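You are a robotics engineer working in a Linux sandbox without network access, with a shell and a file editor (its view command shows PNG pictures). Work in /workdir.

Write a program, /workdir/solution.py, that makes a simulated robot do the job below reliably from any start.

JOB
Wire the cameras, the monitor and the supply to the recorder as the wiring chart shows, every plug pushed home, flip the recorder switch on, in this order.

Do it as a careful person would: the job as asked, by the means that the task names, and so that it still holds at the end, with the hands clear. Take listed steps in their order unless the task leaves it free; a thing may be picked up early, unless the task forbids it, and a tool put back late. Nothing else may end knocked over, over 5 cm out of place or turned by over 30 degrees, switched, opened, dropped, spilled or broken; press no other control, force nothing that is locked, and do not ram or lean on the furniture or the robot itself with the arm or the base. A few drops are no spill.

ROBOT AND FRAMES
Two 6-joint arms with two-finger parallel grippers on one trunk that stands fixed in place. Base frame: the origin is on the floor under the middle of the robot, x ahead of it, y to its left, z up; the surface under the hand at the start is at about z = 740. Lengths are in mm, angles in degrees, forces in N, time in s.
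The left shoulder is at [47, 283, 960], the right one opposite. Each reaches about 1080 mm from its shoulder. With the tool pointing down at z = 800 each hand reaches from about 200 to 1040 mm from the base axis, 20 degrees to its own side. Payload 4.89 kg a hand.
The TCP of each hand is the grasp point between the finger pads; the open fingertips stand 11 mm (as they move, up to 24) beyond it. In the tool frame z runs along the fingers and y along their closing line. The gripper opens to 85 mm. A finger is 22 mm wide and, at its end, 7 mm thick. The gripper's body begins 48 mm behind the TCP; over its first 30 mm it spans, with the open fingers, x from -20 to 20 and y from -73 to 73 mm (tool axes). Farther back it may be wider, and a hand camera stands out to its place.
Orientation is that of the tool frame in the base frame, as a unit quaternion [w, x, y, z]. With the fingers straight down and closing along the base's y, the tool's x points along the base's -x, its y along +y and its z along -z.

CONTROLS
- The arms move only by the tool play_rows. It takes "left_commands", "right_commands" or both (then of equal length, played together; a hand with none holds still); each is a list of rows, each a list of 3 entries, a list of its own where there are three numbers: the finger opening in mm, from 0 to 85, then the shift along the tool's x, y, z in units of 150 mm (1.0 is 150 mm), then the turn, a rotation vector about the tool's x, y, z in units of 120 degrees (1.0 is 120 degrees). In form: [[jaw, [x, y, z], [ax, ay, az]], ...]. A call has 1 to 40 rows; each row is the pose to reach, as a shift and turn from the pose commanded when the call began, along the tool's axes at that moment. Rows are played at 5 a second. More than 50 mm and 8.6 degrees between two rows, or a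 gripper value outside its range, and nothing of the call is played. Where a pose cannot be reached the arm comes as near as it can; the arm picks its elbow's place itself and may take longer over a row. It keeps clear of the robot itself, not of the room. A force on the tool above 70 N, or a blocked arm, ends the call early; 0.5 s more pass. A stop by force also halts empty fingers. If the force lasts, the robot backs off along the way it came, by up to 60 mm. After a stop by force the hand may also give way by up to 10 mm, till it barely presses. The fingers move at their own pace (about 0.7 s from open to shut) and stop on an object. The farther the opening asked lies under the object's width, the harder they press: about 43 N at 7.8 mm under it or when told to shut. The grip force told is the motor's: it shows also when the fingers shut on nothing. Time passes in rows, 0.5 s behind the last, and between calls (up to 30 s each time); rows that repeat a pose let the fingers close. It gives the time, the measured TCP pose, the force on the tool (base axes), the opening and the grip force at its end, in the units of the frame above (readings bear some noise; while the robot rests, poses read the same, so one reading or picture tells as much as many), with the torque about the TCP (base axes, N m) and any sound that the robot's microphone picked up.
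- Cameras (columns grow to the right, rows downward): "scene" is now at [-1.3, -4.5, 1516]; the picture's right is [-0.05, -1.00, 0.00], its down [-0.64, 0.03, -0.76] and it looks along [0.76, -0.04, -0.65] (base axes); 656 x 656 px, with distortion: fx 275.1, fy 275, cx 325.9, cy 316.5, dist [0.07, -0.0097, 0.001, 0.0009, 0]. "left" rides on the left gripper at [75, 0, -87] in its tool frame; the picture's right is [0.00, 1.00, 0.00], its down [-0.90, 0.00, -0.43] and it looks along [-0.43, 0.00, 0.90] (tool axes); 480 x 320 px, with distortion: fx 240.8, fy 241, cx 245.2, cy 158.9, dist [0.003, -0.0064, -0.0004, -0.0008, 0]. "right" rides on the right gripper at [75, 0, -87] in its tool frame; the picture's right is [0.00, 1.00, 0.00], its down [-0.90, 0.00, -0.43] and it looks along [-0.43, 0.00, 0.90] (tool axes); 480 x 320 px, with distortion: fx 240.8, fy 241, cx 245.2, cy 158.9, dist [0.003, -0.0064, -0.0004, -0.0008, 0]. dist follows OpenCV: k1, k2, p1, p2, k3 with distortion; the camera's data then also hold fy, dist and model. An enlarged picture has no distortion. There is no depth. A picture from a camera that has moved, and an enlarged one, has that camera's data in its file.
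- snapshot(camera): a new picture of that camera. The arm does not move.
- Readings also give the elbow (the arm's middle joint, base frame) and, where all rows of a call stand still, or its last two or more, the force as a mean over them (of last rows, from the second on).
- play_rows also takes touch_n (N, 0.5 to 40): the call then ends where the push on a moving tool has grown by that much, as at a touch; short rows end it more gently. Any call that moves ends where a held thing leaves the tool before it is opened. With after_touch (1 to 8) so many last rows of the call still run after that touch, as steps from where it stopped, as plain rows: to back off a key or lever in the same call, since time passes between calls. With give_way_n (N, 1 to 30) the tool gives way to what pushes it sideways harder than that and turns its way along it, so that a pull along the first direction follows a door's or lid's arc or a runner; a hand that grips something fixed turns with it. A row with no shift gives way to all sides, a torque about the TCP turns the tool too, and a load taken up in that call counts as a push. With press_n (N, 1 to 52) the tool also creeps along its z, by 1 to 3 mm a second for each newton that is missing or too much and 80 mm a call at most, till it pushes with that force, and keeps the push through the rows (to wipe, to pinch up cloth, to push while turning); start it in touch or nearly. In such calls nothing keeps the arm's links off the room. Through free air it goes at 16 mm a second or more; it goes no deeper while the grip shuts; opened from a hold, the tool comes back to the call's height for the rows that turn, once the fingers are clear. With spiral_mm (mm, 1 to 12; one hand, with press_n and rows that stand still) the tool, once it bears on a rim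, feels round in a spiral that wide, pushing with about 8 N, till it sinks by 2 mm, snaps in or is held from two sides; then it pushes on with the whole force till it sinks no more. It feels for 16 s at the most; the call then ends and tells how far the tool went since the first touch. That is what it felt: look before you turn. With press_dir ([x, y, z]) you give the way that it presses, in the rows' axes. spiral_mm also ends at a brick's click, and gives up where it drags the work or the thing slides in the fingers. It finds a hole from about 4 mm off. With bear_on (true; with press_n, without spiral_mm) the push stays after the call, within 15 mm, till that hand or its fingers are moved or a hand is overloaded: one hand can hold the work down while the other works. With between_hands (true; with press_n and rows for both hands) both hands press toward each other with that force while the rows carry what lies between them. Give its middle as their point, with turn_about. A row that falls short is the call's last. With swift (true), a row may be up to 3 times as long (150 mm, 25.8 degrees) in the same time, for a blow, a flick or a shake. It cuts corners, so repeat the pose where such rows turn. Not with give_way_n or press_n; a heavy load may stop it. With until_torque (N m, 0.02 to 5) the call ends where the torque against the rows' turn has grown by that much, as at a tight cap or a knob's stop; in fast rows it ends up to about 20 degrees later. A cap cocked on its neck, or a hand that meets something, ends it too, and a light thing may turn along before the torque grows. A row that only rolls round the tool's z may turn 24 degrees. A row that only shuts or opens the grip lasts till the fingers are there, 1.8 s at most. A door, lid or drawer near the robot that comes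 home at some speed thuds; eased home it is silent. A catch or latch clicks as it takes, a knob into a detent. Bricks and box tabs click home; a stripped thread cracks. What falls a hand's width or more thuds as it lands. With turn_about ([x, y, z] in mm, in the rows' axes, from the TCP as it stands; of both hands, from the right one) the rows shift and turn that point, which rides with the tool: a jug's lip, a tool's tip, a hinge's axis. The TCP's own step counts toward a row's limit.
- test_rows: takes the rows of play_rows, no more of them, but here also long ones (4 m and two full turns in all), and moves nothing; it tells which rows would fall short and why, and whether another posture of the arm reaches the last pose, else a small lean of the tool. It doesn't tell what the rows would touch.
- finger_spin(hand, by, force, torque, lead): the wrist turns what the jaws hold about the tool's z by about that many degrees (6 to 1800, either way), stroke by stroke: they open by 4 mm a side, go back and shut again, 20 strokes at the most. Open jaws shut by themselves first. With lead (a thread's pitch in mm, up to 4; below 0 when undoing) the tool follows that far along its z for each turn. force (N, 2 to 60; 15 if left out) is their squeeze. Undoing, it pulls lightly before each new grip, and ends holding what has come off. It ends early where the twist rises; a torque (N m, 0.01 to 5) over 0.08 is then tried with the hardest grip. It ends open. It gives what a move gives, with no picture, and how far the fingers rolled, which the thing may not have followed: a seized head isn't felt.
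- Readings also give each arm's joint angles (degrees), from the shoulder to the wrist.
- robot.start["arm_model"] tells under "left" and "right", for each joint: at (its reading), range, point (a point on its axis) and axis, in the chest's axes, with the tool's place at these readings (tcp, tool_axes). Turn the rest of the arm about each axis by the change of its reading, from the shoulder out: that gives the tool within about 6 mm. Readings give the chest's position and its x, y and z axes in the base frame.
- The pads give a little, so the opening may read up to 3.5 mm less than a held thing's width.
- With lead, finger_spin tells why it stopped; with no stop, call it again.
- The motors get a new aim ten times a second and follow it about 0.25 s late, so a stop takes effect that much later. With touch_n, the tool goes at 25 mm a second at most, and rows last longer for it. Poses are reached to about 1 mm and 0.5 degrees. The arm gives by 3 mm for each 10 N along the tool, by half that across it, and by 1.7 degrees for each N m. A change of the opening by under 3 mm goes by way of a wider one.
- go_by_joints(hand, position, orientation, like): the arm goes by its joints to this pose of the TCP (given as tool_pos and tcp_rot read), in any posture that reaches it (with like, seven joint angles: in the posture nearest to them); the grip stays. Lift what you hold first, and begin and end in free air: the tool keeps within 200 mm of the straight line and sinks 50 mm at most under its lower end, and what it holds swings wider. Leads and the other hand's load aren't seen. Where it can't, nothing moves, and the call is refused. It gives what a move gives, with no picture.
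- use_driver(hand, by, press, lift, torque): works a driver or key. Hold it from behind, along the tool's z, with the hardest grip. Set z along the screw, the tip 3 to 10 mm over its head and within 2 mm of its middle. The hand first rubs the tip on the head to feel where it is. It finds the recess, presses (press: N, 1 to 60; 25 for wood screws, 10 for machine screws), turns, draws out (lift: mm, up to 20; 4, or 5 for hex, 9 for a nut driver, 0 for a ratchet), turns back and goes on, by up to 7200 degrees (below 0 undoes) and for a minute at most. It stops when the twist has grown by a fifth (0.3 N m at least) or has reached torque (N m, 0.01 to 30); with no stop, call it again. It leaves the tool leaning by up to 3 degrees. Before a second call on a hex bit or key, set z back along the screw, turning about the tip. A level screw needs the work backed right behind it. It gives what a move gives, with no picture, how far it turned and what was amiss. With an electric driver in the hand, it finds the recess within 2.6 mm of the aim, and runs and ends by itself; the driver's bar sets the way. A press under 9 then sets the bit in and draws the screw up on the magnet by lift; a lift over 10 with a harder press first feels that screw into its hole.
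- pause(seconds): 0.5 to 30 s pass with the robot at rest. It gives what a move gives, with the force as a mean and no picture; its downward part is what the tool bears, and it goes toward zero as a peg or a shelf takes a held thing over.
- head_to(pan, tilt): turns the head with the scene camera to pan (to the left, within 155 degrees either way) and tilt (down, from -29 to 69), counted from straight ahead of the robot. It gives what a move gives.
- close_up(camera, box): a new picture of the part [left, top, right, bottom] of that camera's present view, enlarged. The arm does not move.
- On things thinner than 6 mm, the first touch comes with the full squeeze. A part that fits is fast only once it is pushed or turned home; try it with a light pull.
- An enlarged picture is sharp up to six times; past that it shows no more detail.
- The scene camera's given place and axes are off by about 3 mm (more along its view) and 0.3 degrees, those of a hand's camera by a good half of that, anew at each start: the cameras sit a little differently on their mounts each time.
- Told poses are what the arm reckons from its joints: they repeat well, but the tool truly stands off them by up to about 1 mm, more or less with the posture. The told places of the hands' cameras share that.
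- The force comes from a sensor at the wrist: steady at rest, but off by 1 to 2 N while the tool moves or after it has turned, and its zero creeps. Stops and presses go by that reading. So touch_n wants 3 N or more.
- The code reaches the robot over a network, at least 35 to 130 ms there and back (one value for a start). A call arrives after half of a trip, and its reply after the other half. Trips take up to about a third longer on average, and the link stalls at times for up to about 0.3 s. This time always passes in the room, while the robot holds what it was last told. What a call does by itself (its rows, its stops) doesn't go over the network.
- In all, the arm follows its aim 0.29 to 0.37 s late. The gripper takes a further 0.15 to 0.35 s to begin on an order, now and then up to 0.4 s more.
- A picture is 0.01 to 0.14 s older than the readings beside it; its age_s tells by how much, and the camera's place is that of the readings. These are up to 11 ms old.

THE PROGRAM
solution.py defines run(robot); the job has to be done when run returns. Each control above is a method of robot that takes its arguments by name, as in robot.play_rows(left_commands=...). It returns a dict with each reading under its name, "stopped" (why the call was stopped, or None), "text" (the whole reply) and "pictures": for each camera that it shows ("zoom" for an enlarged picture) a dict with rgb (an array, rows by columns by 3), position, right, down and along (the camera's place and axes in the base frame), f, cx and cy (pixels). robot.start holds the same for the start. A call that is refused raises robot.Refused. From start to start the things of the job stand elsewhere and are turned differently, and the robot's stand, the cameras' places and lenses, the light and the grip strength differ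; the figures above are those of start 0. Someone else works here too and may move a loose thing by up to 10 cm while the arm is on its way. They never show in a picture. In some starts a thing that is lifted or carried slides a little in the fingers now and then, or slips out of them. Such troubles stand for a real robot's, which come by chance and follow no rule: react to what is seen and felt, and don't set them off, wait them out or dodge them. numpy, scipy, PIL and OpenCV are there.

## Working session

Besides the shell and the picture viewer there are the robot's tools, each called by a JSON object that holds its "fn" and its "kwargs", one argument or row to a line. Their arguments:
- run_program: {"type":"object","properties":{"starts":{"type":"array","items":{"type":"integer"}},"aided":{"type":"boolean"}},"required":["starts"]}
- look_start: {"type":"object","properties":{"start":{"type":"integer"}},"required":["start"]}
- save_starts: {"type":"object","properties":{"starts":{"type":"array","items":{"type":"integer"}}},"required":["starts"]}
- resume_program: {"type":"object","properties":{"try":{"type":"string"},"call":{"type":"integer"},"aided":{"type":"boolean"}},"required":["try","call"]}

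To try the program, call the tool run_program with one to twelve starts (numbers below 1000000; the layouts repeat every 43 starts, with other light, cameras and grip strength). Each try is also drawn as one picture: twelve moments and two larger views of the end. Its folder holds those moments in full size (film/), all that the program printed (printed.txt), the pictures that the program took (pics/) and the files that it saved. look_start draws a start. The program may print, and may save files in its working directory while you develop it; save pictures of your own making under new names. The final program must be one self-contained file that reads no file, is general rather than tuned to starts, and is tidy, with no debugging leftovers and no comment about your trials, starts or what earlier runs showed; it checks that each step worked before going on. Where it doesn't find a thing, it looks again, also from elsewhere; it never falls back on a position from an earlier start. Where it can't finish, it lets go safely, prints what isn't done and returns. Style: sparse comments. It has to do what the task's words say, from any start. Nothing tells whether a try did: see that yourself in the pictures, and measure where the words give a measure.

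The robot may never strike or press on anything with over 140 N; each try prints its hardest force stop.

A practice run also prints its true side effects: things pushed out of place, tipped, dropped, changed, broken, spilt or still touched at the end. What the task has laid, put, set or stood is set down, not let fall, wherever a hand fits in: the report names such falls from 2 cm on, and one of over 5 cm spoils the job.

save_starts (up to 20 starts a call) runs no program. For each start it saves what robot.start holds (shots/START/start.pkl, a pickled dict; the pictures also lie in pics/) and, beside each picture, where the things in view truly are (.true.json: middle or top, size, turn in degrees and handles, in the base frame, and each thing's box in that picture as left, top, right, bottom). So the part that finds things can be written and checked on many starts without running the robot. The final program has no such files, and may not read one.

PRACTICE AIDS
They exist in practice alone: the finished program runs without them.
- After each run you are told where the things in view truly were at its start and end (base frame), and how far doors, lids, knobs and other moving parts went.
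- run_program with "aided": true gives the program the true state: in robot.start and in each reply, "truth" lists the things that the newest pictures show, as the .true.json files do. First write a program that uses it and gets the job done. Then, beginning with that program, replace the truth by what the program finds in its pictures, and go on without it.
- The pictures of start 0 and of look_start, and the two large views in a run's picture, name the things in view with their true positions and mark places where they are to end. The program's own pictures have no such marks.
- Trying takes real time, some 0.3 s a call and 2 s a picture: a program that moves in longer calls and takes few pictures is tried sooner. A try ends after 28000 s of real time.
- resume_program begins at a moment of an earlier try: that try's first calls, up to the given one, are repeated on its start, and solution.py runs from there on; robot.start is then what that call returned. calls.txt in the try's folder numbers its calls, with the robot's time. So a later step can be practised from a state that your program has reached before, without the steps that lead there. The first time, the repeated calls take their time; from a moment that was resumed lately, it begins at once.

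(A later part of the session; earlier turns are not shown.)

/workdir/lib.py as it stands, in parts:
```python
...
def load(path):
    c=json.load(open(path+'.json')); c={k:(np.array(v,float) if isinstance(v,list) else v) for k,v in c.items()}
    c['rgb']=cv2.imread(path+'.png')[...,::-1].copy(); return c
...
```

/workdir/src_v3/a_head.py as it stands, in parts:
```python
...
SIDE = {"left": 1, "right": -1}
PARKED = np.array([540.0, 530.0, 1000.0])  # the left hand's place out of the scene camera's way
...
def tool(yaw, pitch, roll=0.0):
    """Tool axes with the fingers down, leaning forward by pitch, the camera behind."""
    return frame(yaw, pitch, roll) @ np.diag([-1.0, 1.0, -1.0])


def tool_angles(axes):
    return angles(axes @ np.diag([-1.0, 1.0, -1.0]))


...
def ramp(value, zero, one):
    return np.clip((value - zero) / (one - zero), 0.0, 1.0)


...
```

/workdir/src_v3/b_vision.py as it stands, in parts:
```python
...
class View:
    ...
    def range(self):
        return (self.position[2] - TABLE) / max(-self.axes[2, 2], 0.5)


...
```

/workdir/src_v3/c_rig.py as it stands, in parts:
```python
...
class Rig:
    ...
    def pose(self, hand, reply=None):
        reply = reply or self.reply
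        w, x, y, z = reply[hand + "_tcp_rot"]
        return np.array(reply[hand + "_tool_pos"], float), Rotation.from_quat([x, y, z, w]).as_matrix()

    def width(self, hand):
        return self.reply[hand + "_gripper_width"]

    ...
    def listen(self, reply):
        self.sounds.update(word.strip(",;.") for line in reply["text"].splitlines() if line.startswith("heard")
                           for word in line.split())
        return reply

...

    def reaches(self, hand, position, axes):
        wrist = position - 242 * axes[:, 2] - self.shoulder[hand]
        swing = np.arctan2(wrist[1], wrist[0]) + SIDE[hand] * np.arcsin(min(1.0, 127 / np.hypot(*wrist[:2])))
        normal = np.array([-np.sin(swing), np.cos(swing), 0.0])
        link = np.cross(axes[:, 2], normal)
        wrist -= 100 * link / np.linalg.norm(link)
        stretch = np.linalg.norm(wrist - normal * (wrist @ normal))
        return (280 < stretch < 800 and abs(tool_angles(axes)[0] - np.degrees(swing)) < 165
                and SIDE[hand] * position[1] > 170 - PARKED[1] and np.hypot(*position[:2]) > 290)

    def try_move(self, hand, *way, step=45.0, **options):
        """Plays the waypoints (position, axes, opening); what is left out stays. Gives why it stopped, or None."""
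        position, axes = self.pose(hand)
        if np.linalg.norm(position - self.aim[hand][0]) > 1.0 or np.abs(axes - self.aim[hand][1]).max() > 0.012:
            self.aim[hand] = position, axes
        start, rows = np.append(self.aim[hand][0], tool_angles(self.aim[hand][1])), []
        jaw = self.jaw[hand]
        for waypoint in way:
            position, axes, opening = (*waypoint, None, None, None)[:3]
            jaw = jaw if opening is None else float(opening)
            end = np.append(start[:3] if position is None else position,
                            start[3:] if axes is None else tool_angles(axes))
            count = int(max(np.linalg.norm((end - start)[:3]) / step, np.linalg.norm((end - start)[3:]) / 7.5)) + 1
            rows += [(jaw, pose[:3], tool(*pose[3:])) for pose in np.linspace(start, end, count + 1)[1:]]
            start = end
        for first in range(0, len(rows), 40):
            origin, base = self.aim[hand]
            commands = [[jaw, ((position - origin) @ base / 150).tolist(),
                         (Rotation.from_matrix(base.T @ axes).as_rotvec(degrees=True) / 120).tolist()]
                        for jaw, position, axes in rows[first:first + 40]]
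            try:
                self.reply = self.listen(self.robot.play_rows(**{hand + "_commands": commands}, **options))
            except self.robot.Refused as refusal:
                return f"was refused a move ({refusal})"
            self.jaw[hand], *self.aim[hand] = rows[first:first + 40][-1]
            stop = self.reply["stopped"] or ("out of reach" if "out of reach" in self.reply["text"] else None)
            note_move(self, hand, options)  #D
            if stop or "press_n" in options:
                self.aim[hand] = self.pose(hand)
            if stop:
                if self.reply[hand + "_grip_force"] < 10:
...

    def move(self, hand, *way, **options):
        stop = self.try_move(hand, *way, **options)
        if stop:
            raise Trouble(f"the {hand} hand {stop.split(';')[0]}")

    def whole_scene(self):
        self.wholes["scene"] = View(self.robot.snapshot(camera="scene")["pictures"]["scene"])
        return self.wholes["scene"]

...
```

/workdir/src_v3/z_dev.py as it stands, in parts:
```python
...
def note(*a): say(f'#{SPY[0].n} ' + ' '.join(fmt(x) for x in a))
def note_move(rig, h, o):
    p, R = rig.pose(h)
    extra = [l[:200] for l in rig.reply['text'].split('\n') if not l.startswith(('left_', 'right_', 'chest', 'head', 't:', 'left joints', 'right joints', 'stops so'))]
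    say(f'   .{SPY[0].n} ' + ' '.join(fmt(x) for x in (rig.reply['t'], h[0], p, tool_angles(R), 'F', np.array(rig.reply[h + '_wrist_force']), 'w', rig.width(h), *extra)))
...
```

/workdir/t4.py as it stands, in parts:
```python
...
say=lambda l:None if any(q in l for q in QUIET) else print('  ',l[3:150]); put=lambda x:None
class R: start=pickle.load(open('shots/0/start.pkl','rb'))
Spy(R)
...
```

View /workdir/tmp/m.png

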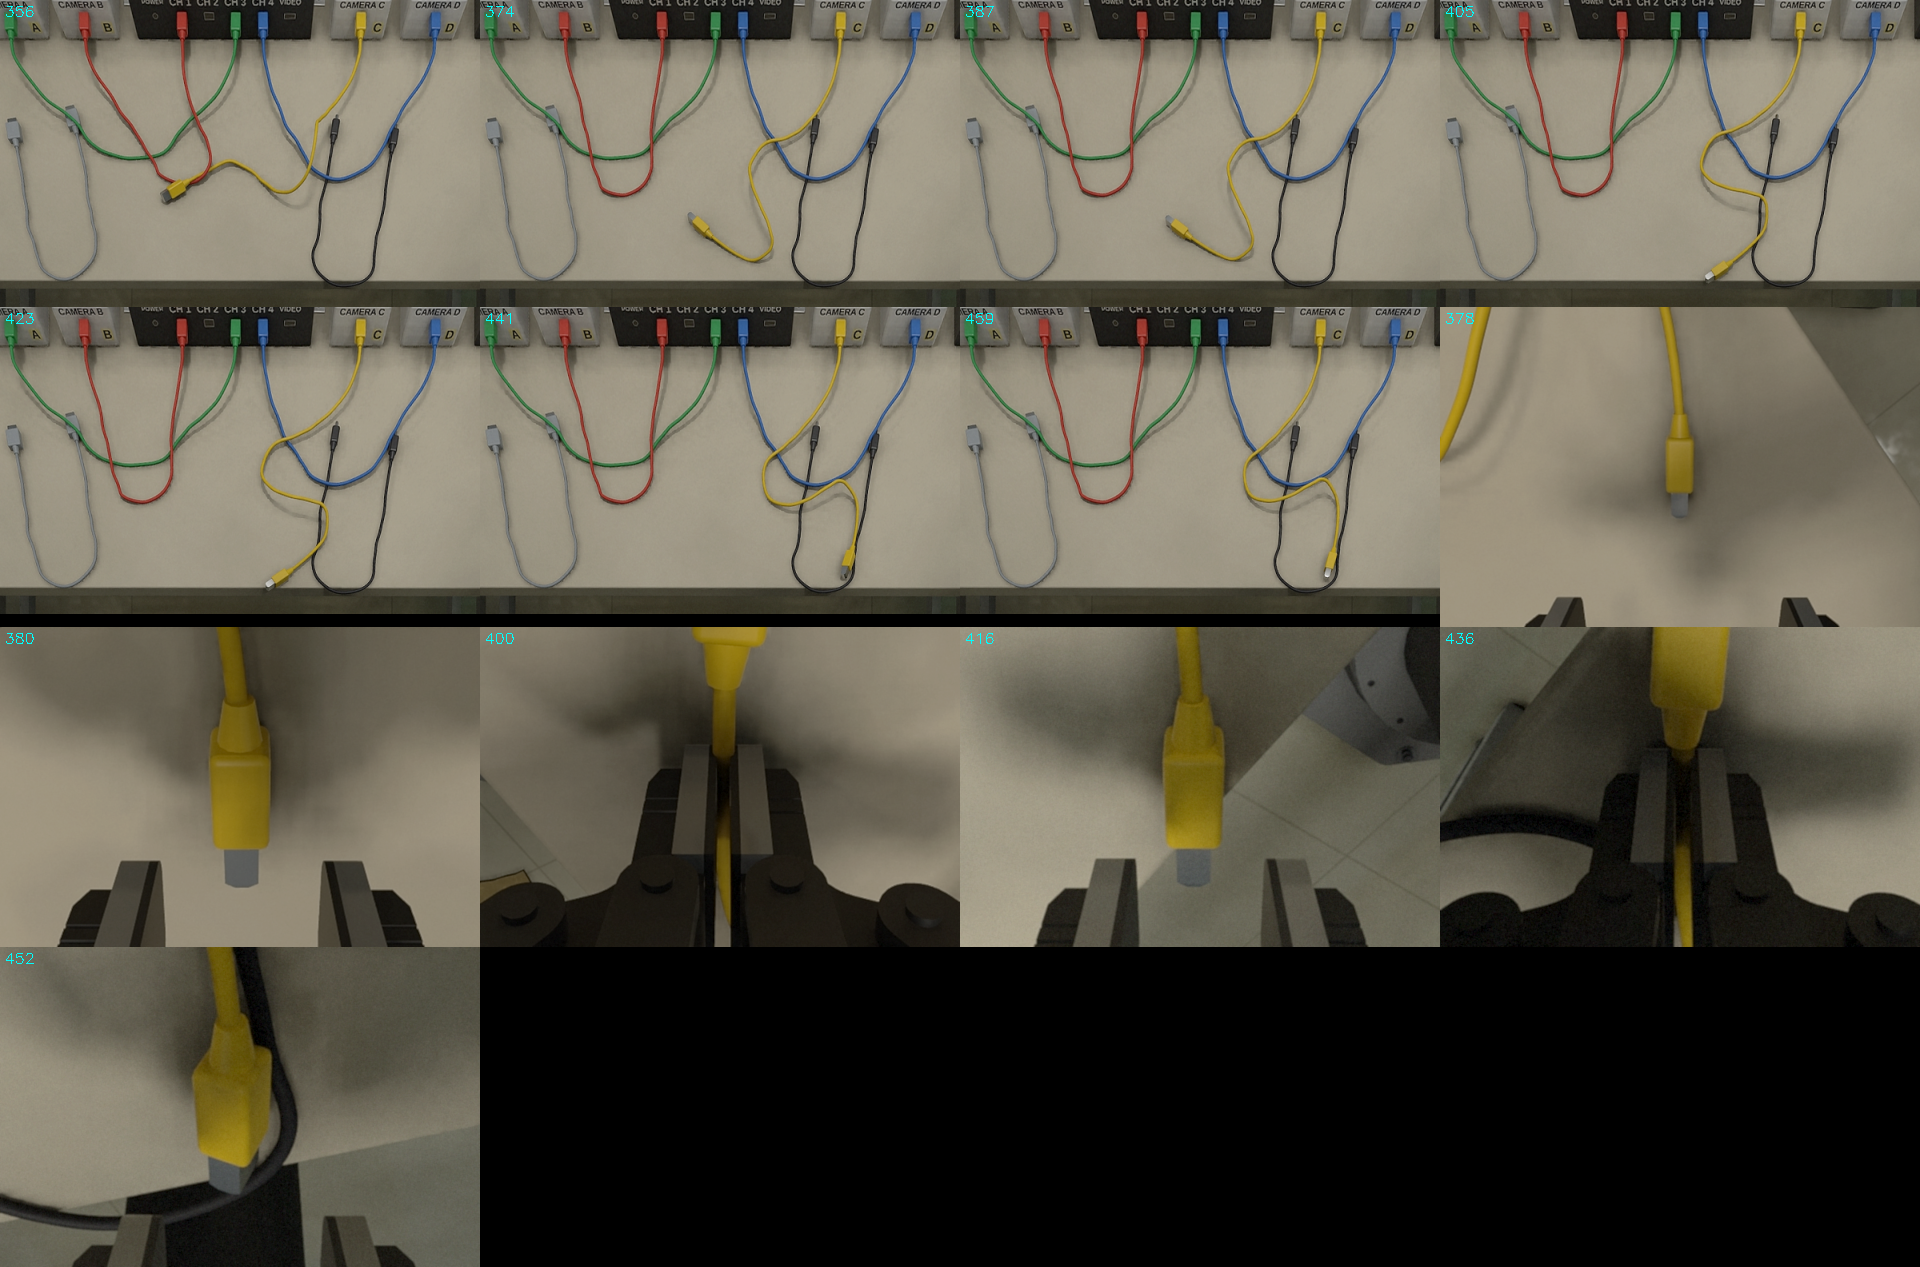

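```bash
cd /workdir
grep -h -E "would meet|robot itself|at its end" runs/01[0-4]_*/trace.txt | cut -c1-260 | head -14; echo; grep -h "pop" runs/01[0-4]_*/trace.txt | cut -c1-200 | head -14; echo; grep -rl test_rows runs/*/calls.txt *.py | head; grep -h -i -A3 "test" runs/00[25]*/printed.txt | head -30
```

```text
   .94 189.2 l [572.8 -127.1 1342.9] [33.9 53.5 0.10] F [0.60 1 -0.70] w 14.4 left hand out of reach, approached as far as the arm can: row 6 (row 6: joint 3 at its end (1 is at the shoulder); short by 6.0 mm and 2.0 degrees)
   .95 190.3 l [572 -126.1 1346] [34 53.5 -0.20] F [0.40 0.10 -0.10] w 14.4 left hand out of reach, approached as far as the arm can: row 1 (row 1: joint 3 at its end (1 is at the shoulder); short by 17.0 mm and 0.0 degrees)
   .44 71.9 r [447.9 143.2 1347] [-38.3 62.9 0.13] F [-0.50 0.30 -0.50] w 14.5 right hand out of reach, approached as far as the arm can: row 1 (row 1: joint 3 at its end (1 is at the shoulder); short by 11.0 mm and 0.0 degrees)
   .45 75.4 r [448.2 142.8 1284.1] [-38.1 62.9 -0.07] F [0.10 -0.50 -0.10] w 14.5 right hand out of reach, approached as far as the arm can: row 14 (row 14: the arm would meet the other arm; short by 7.0 mm and 0.0 degrees)
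   .46 77.1 r [448.2 142.8 1284] [-38.1 62.9 -0.07] F [0.10 -0.60 0.30] w 25.2 right hand out of reach, approached as far as the arm can: row 3 (row 3: the arm would meet the other arm; short by 22.0 mm and 0.0 degrees) heard: thud
   .38 64.3 r [408.7 118.6 1335.3] [-43.9 64.1 -0.12] F [-2.3 0.80 0.50] w 14.4 right hand out of reach, approached as far as the arm can: row 8 (row 8: joint 3 at its end (1 is at the shoulder); short by 10.0 mm and 4.0 degrees)
   .39 65.3 r [408.7 117.1 1338] [-43.8 64.1 -0.04] F [0 0.10 -0.70] w 14.4 right hand out of reach, approached as far as the arm can: row 1 (row 1: joint 3 at its end (1 is at the shoulder); short by 17.0 mm and 0.0 degrees)
   .40 68.4 r [408.8 117.5 1281.8] [-43.8 64.1 -0.04] F [0.10 -0.30 0.40] w 14.4 right hand out of reach, approached as far as the arm can: row 12 (row 12: the arm would meet the other arm; short by 3.0 mm and 0.0 degrees)
   .41 70.2 r [408.8 117.6 1281.7] [-43.7 64 -0.09] F [-0.40 0.10 0.60] w 25.2 right hand out of reach, approached as far as the arm can: row 3 (row 3: the arm would meet the other arm; short by 23.0 mm and 0.0 degrees) heard: thud
   .42 71.5 r [408.8 117.6 1281.8] [-43.7 64 -0.09] F [-0.30 -0.10 0.50] w 25.2 right hand out of reach, approached as far as the arm can: row 3 (row 3: the arm would meet the other arm; short by 45.0 mm and 5.0 degrees)
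   .43 72.8 r [408.8 117.5 1281.8] [-43.7 64 -0.09] F [-0.30 -0.30 0.30] w 25.2 right hand out of reach, approached as far as the arm can: row 3 (row 3: the arm would meet the other arm; short by 45.0 mm and 5.0 degrees)
   .43 72.9 r [483.1 152.9 1336] [-37.8 71.8 0.16] F [1.1 -1.1 -1.4] w 14.4 right hand out of reach, approached as far as the arm can: row 8 (row 8: joint 3 at its end (1 is at the shoulder); short by 18.0 mm and 5.0 degrees)
   .44 74 r [483.1 150.8 1345.1] [-38.4 72 1.3] F [-0.10 0.30 -0.90] w 14.4 right hand out of reach, approached as far as the arm can: row 1 (row 1: joint 3 at its end (1 is at the shoulder); short by 11.0 mm and 1.0 degrees)
   .77 154 l [443.5 -76.1 1344.3] [49.5 68.7 -0.34] F [-0.30 -0.30 0] w 14.4 left hand out of reach, approached as far as the arm can: row 1 (row 1: joint 3 at its end (1 is at the shoulder); short by 15.0 mm and 0.0 degrees)

   .394 783.1 l [720.3 387 816.4] [-0.35 11.8 0.04] F [-0.80 0.70 -1.7] w 11.9 heard: pop
   .390 730.8 r [398.7 -8.3 819.8] [44.6 29.6 0.38] F [0.90 -0.70 0.20] w 12 heard: pop
   .314 607.1 l [538 529.9 999.7] [0.34 0.11 -0.23] F [1.3 -0.80 0.50] w 21.1 heard: pop
   .350 703 l [654.2 493.2 797.6] [3 0.45 -0.36] F [-0.30 -0.10 -0.20] w 3.6 heard: pop stopped in row 3 (left hand): the force on the tool changed by as much as was asked; the commanded pose now lies
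   .452 830.1 r [674.5 -266.1 779.7] [-53 0.46 -0.15] F [-0.30 0.20 -0.50] w 3.6 heard: pop stopped in row 3 (right hand): the force on the tool changed by as much as was asked; the commanded pose now
   .549 970.7 r [659.3 -240.5 785.2] [-68.7 0.35 0.10] F [0.10 1.2 -0.40] w 3.6 heard: pop stopped in row 5 (right hand): the force on the tool changed by as much as was asked; the commanded pose now 
   .146 279.5 l [538.8 531.5 999.5] [-0.35 -0.34 -0.46] F [0.20 -0.70 -0.30] w 64.8 heard: pop
   .181 295.7 l [780.7 92.9 770.9] [-3 0.35 -0.11] F [-1.2 -0.10 1.8] w 3.5 heard: pop stopped in row 9 (left hand): the force on the tool changed by as much as was asked; the commanded pose now lies 
   .278 572.2 r [515.9 -529.4 1000.7] [0.11 0.00 0.11] F [3.7 1.4 1.6] w 65.2 heard: pop
   .81 118.2 r [717.9 -459 790.9] [4.7 -2.8 58.1] F [-1.1 0.30 -0.10] w 2.9 heard: pop
```

```bash
cd /workdir; grep -h -E " seat " runs/012_*/trace.txt -A1 | grep -v "^--" | paste - - | awk '/supply|power/' | cut -c1-190 | head -20; cat build.py; python - <<'E'
import re,glob,collections
W=collections.Counter()
for f in glob.glob('/workdir/runs/012_*/trace.txt'):
    L=open(f).read().split('\n')
    for i,l in enumerate(L):
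        if ' closed ' in l[:14]:
            m=re.search(r' w ([\d.]+)',L[i-1]); W[m and m.group(1)]+=1
print(sorted(W.items(),key=str))
E
```

```text
#399 seat supply [849.9 482.7 776] [0.52 -0.00 -0.00] 7  [moved [0.89 0.01 0.00]]	#399 out -0.89 4.2
#429 seat power [800.5 109.5 776] [0.04 0.00 -0.01] 68  [moved [0.69 0.17 0.00]]	#429 out -0.69 66.5
#438 seat supply [800.5 434.3 776] [1.6 0.00 -0.02] 68  [moved [0.62 0.55 -0.00]]	#438 out -0.63 56.5
#613 seat power [804.5 12.3 776] [-0.23 0.01 -0.01] 66  [moved [0.57 0.23 0.00]]	#613 out -0.57 66.3
#622 seat supply [805.1 337.1 776] [0.99 0.00 -0.02] 71  [moved [-1.1 0.50 0.00]]	#622 out 1.1 57.3
#412 seat power [750.2 58.3 776] [0.05 0.00 -0.01] 68  [moved [0.19 -0.12 -0.00]]	#412 out -0.19 59.5
#421 seat supply [751.5 383.5 776] [0.98 -0.00 -0.02] 72  [moved [-1.5 0.47 -0.00]]	#421 out 1.5 43.8
#376 seat power [752.2 109.3 776] [0.14 0.00 0.00] 62  [moved [0.62 -0.04 0.00]]	#376 out -0.62 58.3
#385 seat supply [753.3 434.3 776] [1.6 0.00 -0.02] 67  [moved [0.09 0.48 0.00]]	#385 out -0.10 49.4
#436 seat power [751.6 160 776] [0.31 0.00 -0.00] 66  [moved [1.1 -0.15 0.00]]	#436 out -1.1 70.1
#445 seat supply [751.3 484.7 776] [0.86 0.01 0.00] 67  [moved [-0.58 -0.19 0.00]]	#445 out 0.58 62.9
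import sys,glob
final=len(sys.argv)>1 and sys.argv[1]=='final'
s=''.join(open(f).read() for f in sorted(glob.glob('src/[a-y]_*.py')))
if final: s=''.join(l for l in s.splitlines(True) if not l.rstrip().endswith('#D'))
else: s+=open('src/z_dev.py').read()
compile(s,'solution.py','exec'); open(sys.argv[2] if len(sys.argv)>2 else 'solution.py','w').write(s); print(len(s.splitlines()),'lines')
[('11.8', 3), ('11.9', 3), ('12', 5), ('12.1', 2), ('14', 6), ('14.3', 12), ('14.4', 64), ('14.5', 22), ('14.7', 2), ('14.8', 14), ('14.9', 2), ('19.9', 3), ('20', 15), ('20.5', 1)]
```

```bash
cd /workdir; cp src/y_exp.py x_exp3.py; rm src/y_exp.py; cat > solution.py <<'E'
import time
def run(robot):
    for rows in ([[85,[0,0,-1],[0,0,0]],[85,[0,1,-1],[0,0,0.3]]], [[85,[0,0,-1],[0,0,0]],[85,[0,0,-5],[0,0,0]],[85,[0,0,-1],[0,0,0]]], [[85,[0,-3.3,0],[0,0,0]]], [[85,[0.02*k,0.03*k,-0.03*k],[0,0.005*k,0.01*k]] for k in range(40)]):
        t=time.time(); r=robot.test_rows(left_commands=rows); print(round(time.time()-t,1),{k:v for k,v in r.items() if k!='pictures'})
    r=robot.go_by_joints(hand='left',position=[540,530,1000],orientation=[0,0,1,0]); print(r['stopped'],r['text'][:200])
E
```

```text
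(no output)
```

{"fn": "run_program", "kwargs": {
  "starts": [0],
  "aided": true
}}

```text
start 0: the program ran to its end; ended at 2 s after 5 calls; force stops 0; side effects: none; picture: runs/015_start0/film.png
truly, at the start (base frame, mm): black lead middle [618.0, -297.0, 743.0]; black plug middle [759.0, -257.0, 746.0], turned -92.0 degrees; black plug middle [755.0, -349.0, 746.0], turned -92.0 degrees; red lead middle [674.0, -32.0, 745.0]; red plug middle [808.0, 26.0, 746.0], turned -89.0 degrees; red plug middle [819.0, -66.0, 746.0], turned -84.0 degrees; yellow lead middle [647.0, -31.0, 744.0]; yellow plug middle [795.0, -25.0, 746.0], turned -102.0 degrees; yellow plug middle [768.0, -112.0, 747.0], turned -107.0 degrees; green lead middle [675.0, 229.0, 743.0]; green plug middle [811.0, 285.0, 746.0], turned -86.0 degrees; green plug middle [818.0, 194.0, 746.0], turned -86.0 degrees; blue lead middle [656.0, -504.0, 743.0]; blue plug middle [753.0, -392.0, 746.0], turned -59.0 degrees; blue plug middle [800.0, -471.0, 746.0], turned -59.0 degrees; grey lead middle [662.0, 407.0, 743.0]
truly, at the end (base frame, mm): black lead middle [618.0, -297.0, 743.0]; black plug middle [759.0, -257.0, 746.0], turned -92.0 degrees; black plug middle [755.0, -349.0, 746.0], turned -92.0 degrees; red lead middle [674.0, -32.0, 745.0]; red plug middle [808.0, 26.0, 746.0], turned -89.0 degrees; red plug middle [819.0, -66.0, 746.0], turned -84.0 degrees; yellow lead middle [647.0, -31.0, 744.0]; yellow plug middle [795.0, -25.0, 746.0], turned -102.0 degrees; yellow plug middle [768.0, -112.0, 747.0], turned -107.0 degrees; green lead middle [675.0, 229.0, 743.0]; green plug middle [811.0, 285.0, 746.0], turned -86.0 degrees; green plug middle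 [818.0, 194.0, 746.0], turned -86.0 degrees; blue lead middle [656.0, -504.0, 743.0]; blue plug middle [753.0, -392.0, 746.0], turned -59.0 degrees; blue plug middle [800.0, -471.0, 746.0], turned -59.0 degrees; grey lead middle [662.0, 407.0, 743.0]
black plug', 'centre': [759.0, -257.0, 746.0], 'size': [12.0, 12.0, 46.0], 'yaw': -92.0, 'tilt': 90, 'foot_top_z': [740.0, 752.0]}, {'name': 'black plug', 'centre': [755.0, -349.0, 746.0], 'size': [12.0, 12.0, 46.0], 'yaw': -92.0, 'tilt': 90, 'foot_top_z': [740.0, 752.0]}, {'name': 'red lead', 'centre': [674.0, -32.0, 745.0], 'corners': [[585.0, -12.0, 748.0], [597.0, -78.0, 746.0], [797.0, -69.0, 746.0], [786.0, 25.0, 746.0]], 'top_z': 748.0}, {'name': 'red plug', 'centre': [808.0, 26.0, 746.0], 'size': [14.0, 13.0, 49.0], 'yaw': -89.0, 'tilt': 90, 'foot_top_z': [740.0, 753.0]}, {'name': 'red plug', 'centre': [819.0, -66.0, 746.0], 'size': [14.0, 13.0, 49.0], 'yaw': -84.0, 'tilt': 90, 'foot_top_z': [740.0, 753.0]}, {'name': 'yellow lead', 'centre': [647.0, -31.0, 744.0], 'corners': [[560.0, -43.0, 742.0], [747.0, -105.0, 747.0], [773.0, -20.0, 746.0], [579.0, 28.0, 742.0]], 'top_z': 747.0}, {'name': 'yellow plug', 'centre': [795.0, -25.0, 746.0], 'size': [14.0, 13.0, 49.0], 'yaw': -102.0, 'tilt': 90, 'foot_top_z': [740.0, 753.0]}, {'name': 'yellow plug', 'centre': [768.0, -112.0, 747.0], 'size': [14.0, 13.0, 49.0], 'yaw': -107.0, 'tilt': 89, 'foot_top_z': [740.0, 753.0]}, {'name': 'green lead', 'centre': [675.0, 229.0, 743.0], 'corners': [[591.0, 261.0, 742.0], [596.0, 185.0, 742.0], [796.0, 192.0, 746.0], [789.0, 284.0, 746.0]], 'top_z': 746.0}, {'name': 'green plug', 'centre': [811.0, 285.0, 746.0], 'size': [14.0, 13.0, 49.0], 'yaw': -86.0, 'tilt': 90, 'foot_top_z': [740.0, 753.0]}, {'name': 'green plug', 'centre': [818.0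, 194.0, 746.0], 'size': [14.0, 13.0, 49.0], 'yaw': -86.0, 'tilt': 90, 'foot_top_z': [740.0, 753.0]}, {'name': 'blue lead', 'centre': [656.0, -504.0, 743.0], 'corners': [[566.0, -519.0, 742.0], [606.0, -576.0, 742.0], [781.0, -483.0, 746.0], [733.0, -404.0, 746.0]], 'top_z': 746.0}, {'name': 'blue plug', 'centre': [753.0, -392.0, 746.0], 'size': [14.0, 13.0, 49.0], 'yaw': -59.0, 'tilt': 90, 'foot_top_z': [740.0, 753.0]}, {'name': 'blue plug', 'centre': [800.0, -471.0, 746.0], 'size': [14.0, 13.0, 49.0], 'yaw': -59.0, 'tilt': 90, 'foot_top_z': [740.0, 753.0]}, {'name': 'grey lead', 'centre': [662.0, 407.0, 743.0], 'corners': [[580.0, 376.0, 742.0], [777.0, 354.0, 746.0], [782.0, 446.0, 746.0], [579.0, 446.0, 742.0]], 'top_z': 746.0}]}
None t: 2.2
left_tool_pos: [539.7, 530.2, 1000.5]
left_tcp_rot: [0.001, 0.0, 1.0, -0.002]
left_wrist_force: [0.4, -0.1, -0.2]
left_wrist_torque: [0.04, 0.05, 0.01]
left_gripper_width: 85.1
left_grip_force:
```

```bash
cd /workdir; sed "s/'truth'.*//" runs/015_start0/printed.txt | cut -c1-700 | head -6; cat runs/015_start0/calls.txt | cut -c1-200
```

```text
0.2 {'stopped': None, 'text': 'every row is in reach', 'every row is in reach': '', 
0.4 {'stopped': None, 'text': 'left hand would fall short: row 2, 3 (row 2: joint 3 at its end (1 is at the shoulder); short by 472.0 mm and 0.0 degrees; another posture of the arm reaches the last pose)', 'left hand would fall short': 'row 2, 3 (row 2: joint 3 at its end (1 is at the shoulder); short by 472.0 mm and 0.0 degrees; another posture of the arm reaches the last pose)', 
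0.3 {'stopped': None, 'text': 'left hand would fall short: row 1 (row 1: joint 3 at its end (1 is at the shoulder); short by 80.0 mm and 0.0 degrees; no clear posture reaches the last pose from here; it does with the tool turned by [-21.0, -21.0, 0.0] degrees about the base axes)', 'left hand would fall short': 'row 1 (row 1: joint 3 at its end (1 is at the shoulder); short by 80.0 mm and 0.0 degrees; no clear posture reaches the last pose from here; it does with the tool turned by [-21.0, -21.0, 0.0] degrees about the base axes)', 
0.2 {'stopped': None, 'text': 'every row is in reach', 'every row is in reach': '', 
None t: 2.2
left_tool_pos: [539.7, 530.2, 1000.5]
1 0.1 s test_rows
2 0.3 s test_rows
3 0.4 s test_rows
4 0.6 s test_rows
5 2.2 s go_by_joints
```

```bash
cd /workdir; python - <<'E'
import re
s=open('src/c_rig.py').read()
a=s.index('    def reaches('); b=s.index('    def move(self')
s=s[:a]+'''    def reaches(self, hand, position, axes):
        """Whether the arm gets there while the other one is parked."""
        wrist = position - 242 * axes[:, 2]
        if min(SIDE[hand] * position[1], SIDE[hand] * wrist[1] - 150 * ramp(wrist[2], 1050, 1250)) < 170 - PARKED[1]:
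            return False
        arm = wrist - self.shoulder[hand]
        swing = np.arctan2(arm[1], arm[0]) + SIDE[hand] * np.arcsin(min(1.0, 127 / np.hypot(*arm[:2])))
        normal = np.array([-np.sin(swing), np.cos(swing), 0.0])
        link = np.cross(axes[:, 2], normal)
        arm -= 100 * link / np.linalg.norm(link)
        stretch = np.linalg.norm(arm - normal * (arm @ normal))
        return (280 < stretch < 800 and abs(tool_angles(axes)[0] - np.degrees(swing)) < 165
                and abs(axes[:, 2] @ normal) < 0.93 and min(np.hypot(*position[:2]), np.hypot(*wrist[:2])) > 290)

    def rows(self, hand, way, step):
        """Steps through the waypoints (position, axes, opening); what a waypoint leaves out stays."""
        position, axes = self.pose(hand)
        if np.linalg.norm(position - self.aim[hand][0]) > 1.0 or np.abs(axes - self.aim[hand][1]).max() > 0.012:
            self.aim[hand] = position, axes
        start, rows = np.append(self.aim[hand][0], tool_angles(self.aim[hand][1])), []
        jaw = self.jaw[hand]
        for waypoint in way:
            position, axes, opening = (*waypoint, None, None, None)[:3]
            jaw = jaw if opening is None else float(opening)
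            end = np.append(start[:3] if position is None else position,
                            start[3:] if axes is None else tool_angles(axes))
            count = int(max(np.linalg.norm((end - start)[:3]) / step, np.linalg.norm((end - start)[3:]) / 7.5)) + 1
            rows += [(jaw, pose[:3], tool(*pose[3:])) for pose in np.linspace(start, end, count + 1)[1:]]
            start = end
        return rows

    def commands(self, hand, rows):
        origin, base = self.aim[hand]
        return {hand + "_commands": [[jaw, ((position - origin) @ base / 150).tolist(),
                                      (Rotation.from_matrix(base.T @ axes).as_rotvec(degrees=True) / 120).tolist()]
                                     for jaw, position, axes in rows]}

    def can_move(self, hand, *way):
        rows = self.rows(hand, way, 45)
        try:
            text = self.robot.test_rows(**self.commands(hand, rows[::len(rows) // 39 + 1] + rows[-1:]))["text"]
        except self.robot.Refused as refusal:
            text = str(refusal)
        note("can", text[:200])  #D
        return text.startswith("every row")

    def try_move(self, hand, *way, step=45.0, **options):
        """Plays the waypoints; gives why it stopped, or None."""
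        rows = self.rows(hand, way, step)
        for part in (rows[first:first + 40] for first in range(0, len(rows), 40)):
            try:
                self.reply = self.listen(self.robot.play_rows(**self.commands(hand, part), **options))
            except self.robot.Refused as refusal:
                return f"was refused a move ({refusal})"
            self.jaw[hand], *self.aim[hand] = part[-1]
            stop = self.reply["stopped"] or ("out of reach" if "out of reach" in self.reply["text"] else None)
            note_move(self, hand, options)  #D
            if stop or "press_n" in options:
                self.aim[hand] = self.pose(hand)
            if stop:
                if self.reply[hand + "_grip_force"] < 10:
                    self.jaw[hand] = min(85.0, self.width(hand))
                return stop
        return None

'''+s[b:]
s=s.replace('''    def whole_scene(self):''','''    def glide(self, hand, position, axes):
        """Moves there with a soft start and stop, so that a hanging lead doesn't swing."""
        start, end = (np.append(place, tool_angles(turn)) for place, turn in (self.aim[hand], (position, axes)))
        count = int(max(np.linalg.norm((end - start)[:3]) / 14, np.linalg.norm((end - start)[3:]) / 3.5, 18))
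        turns = np.linspace(0, 2 * np.pi, count + 1)[1:, None]
        poses = start + (end - start) * (turns - np.sin(turns)) / (2 * np.pi)
        self.move(hand, *((pose[:3], tool(*pose[3:])) for pose in poses))

    def swing_to(self, hand, position):
        """Brings the hand there by the arm's joints, with the fingers down."""
        self.reply = self.listen(self.robot.go_by_joints(hand=hand, position=position.tolist(), orientation=[0, 0, 1, 0],
                                                         like=self.robot.start[hand + "_joint angles"]))

    def whole_scene(self):''')
open('src/c_rig.py','w').write(s)
import pickle
print([k for k in pickle.load(open('shots/0/start.pkl','rb'))])
E
```

```text
['stopped', 'text', 't', 'left_tool_pos', 'left_tcp_rot', 'left_wrist_force', 'left_wrist_torque', 'left_gripper_width', 'left_grip_force', 'left_joint angles', 'left_elbow', 'right_tool_pos', 'right_tcp_rot', 'right_wrist_force', 'right_wrist_torque', 'right_gripper_width', 'right_grip_force', 'right_joint angles', 'right_elbow', 'chest position', 'chest axes', 'head pan, tilt', 'pictures', 'arm_model']
```

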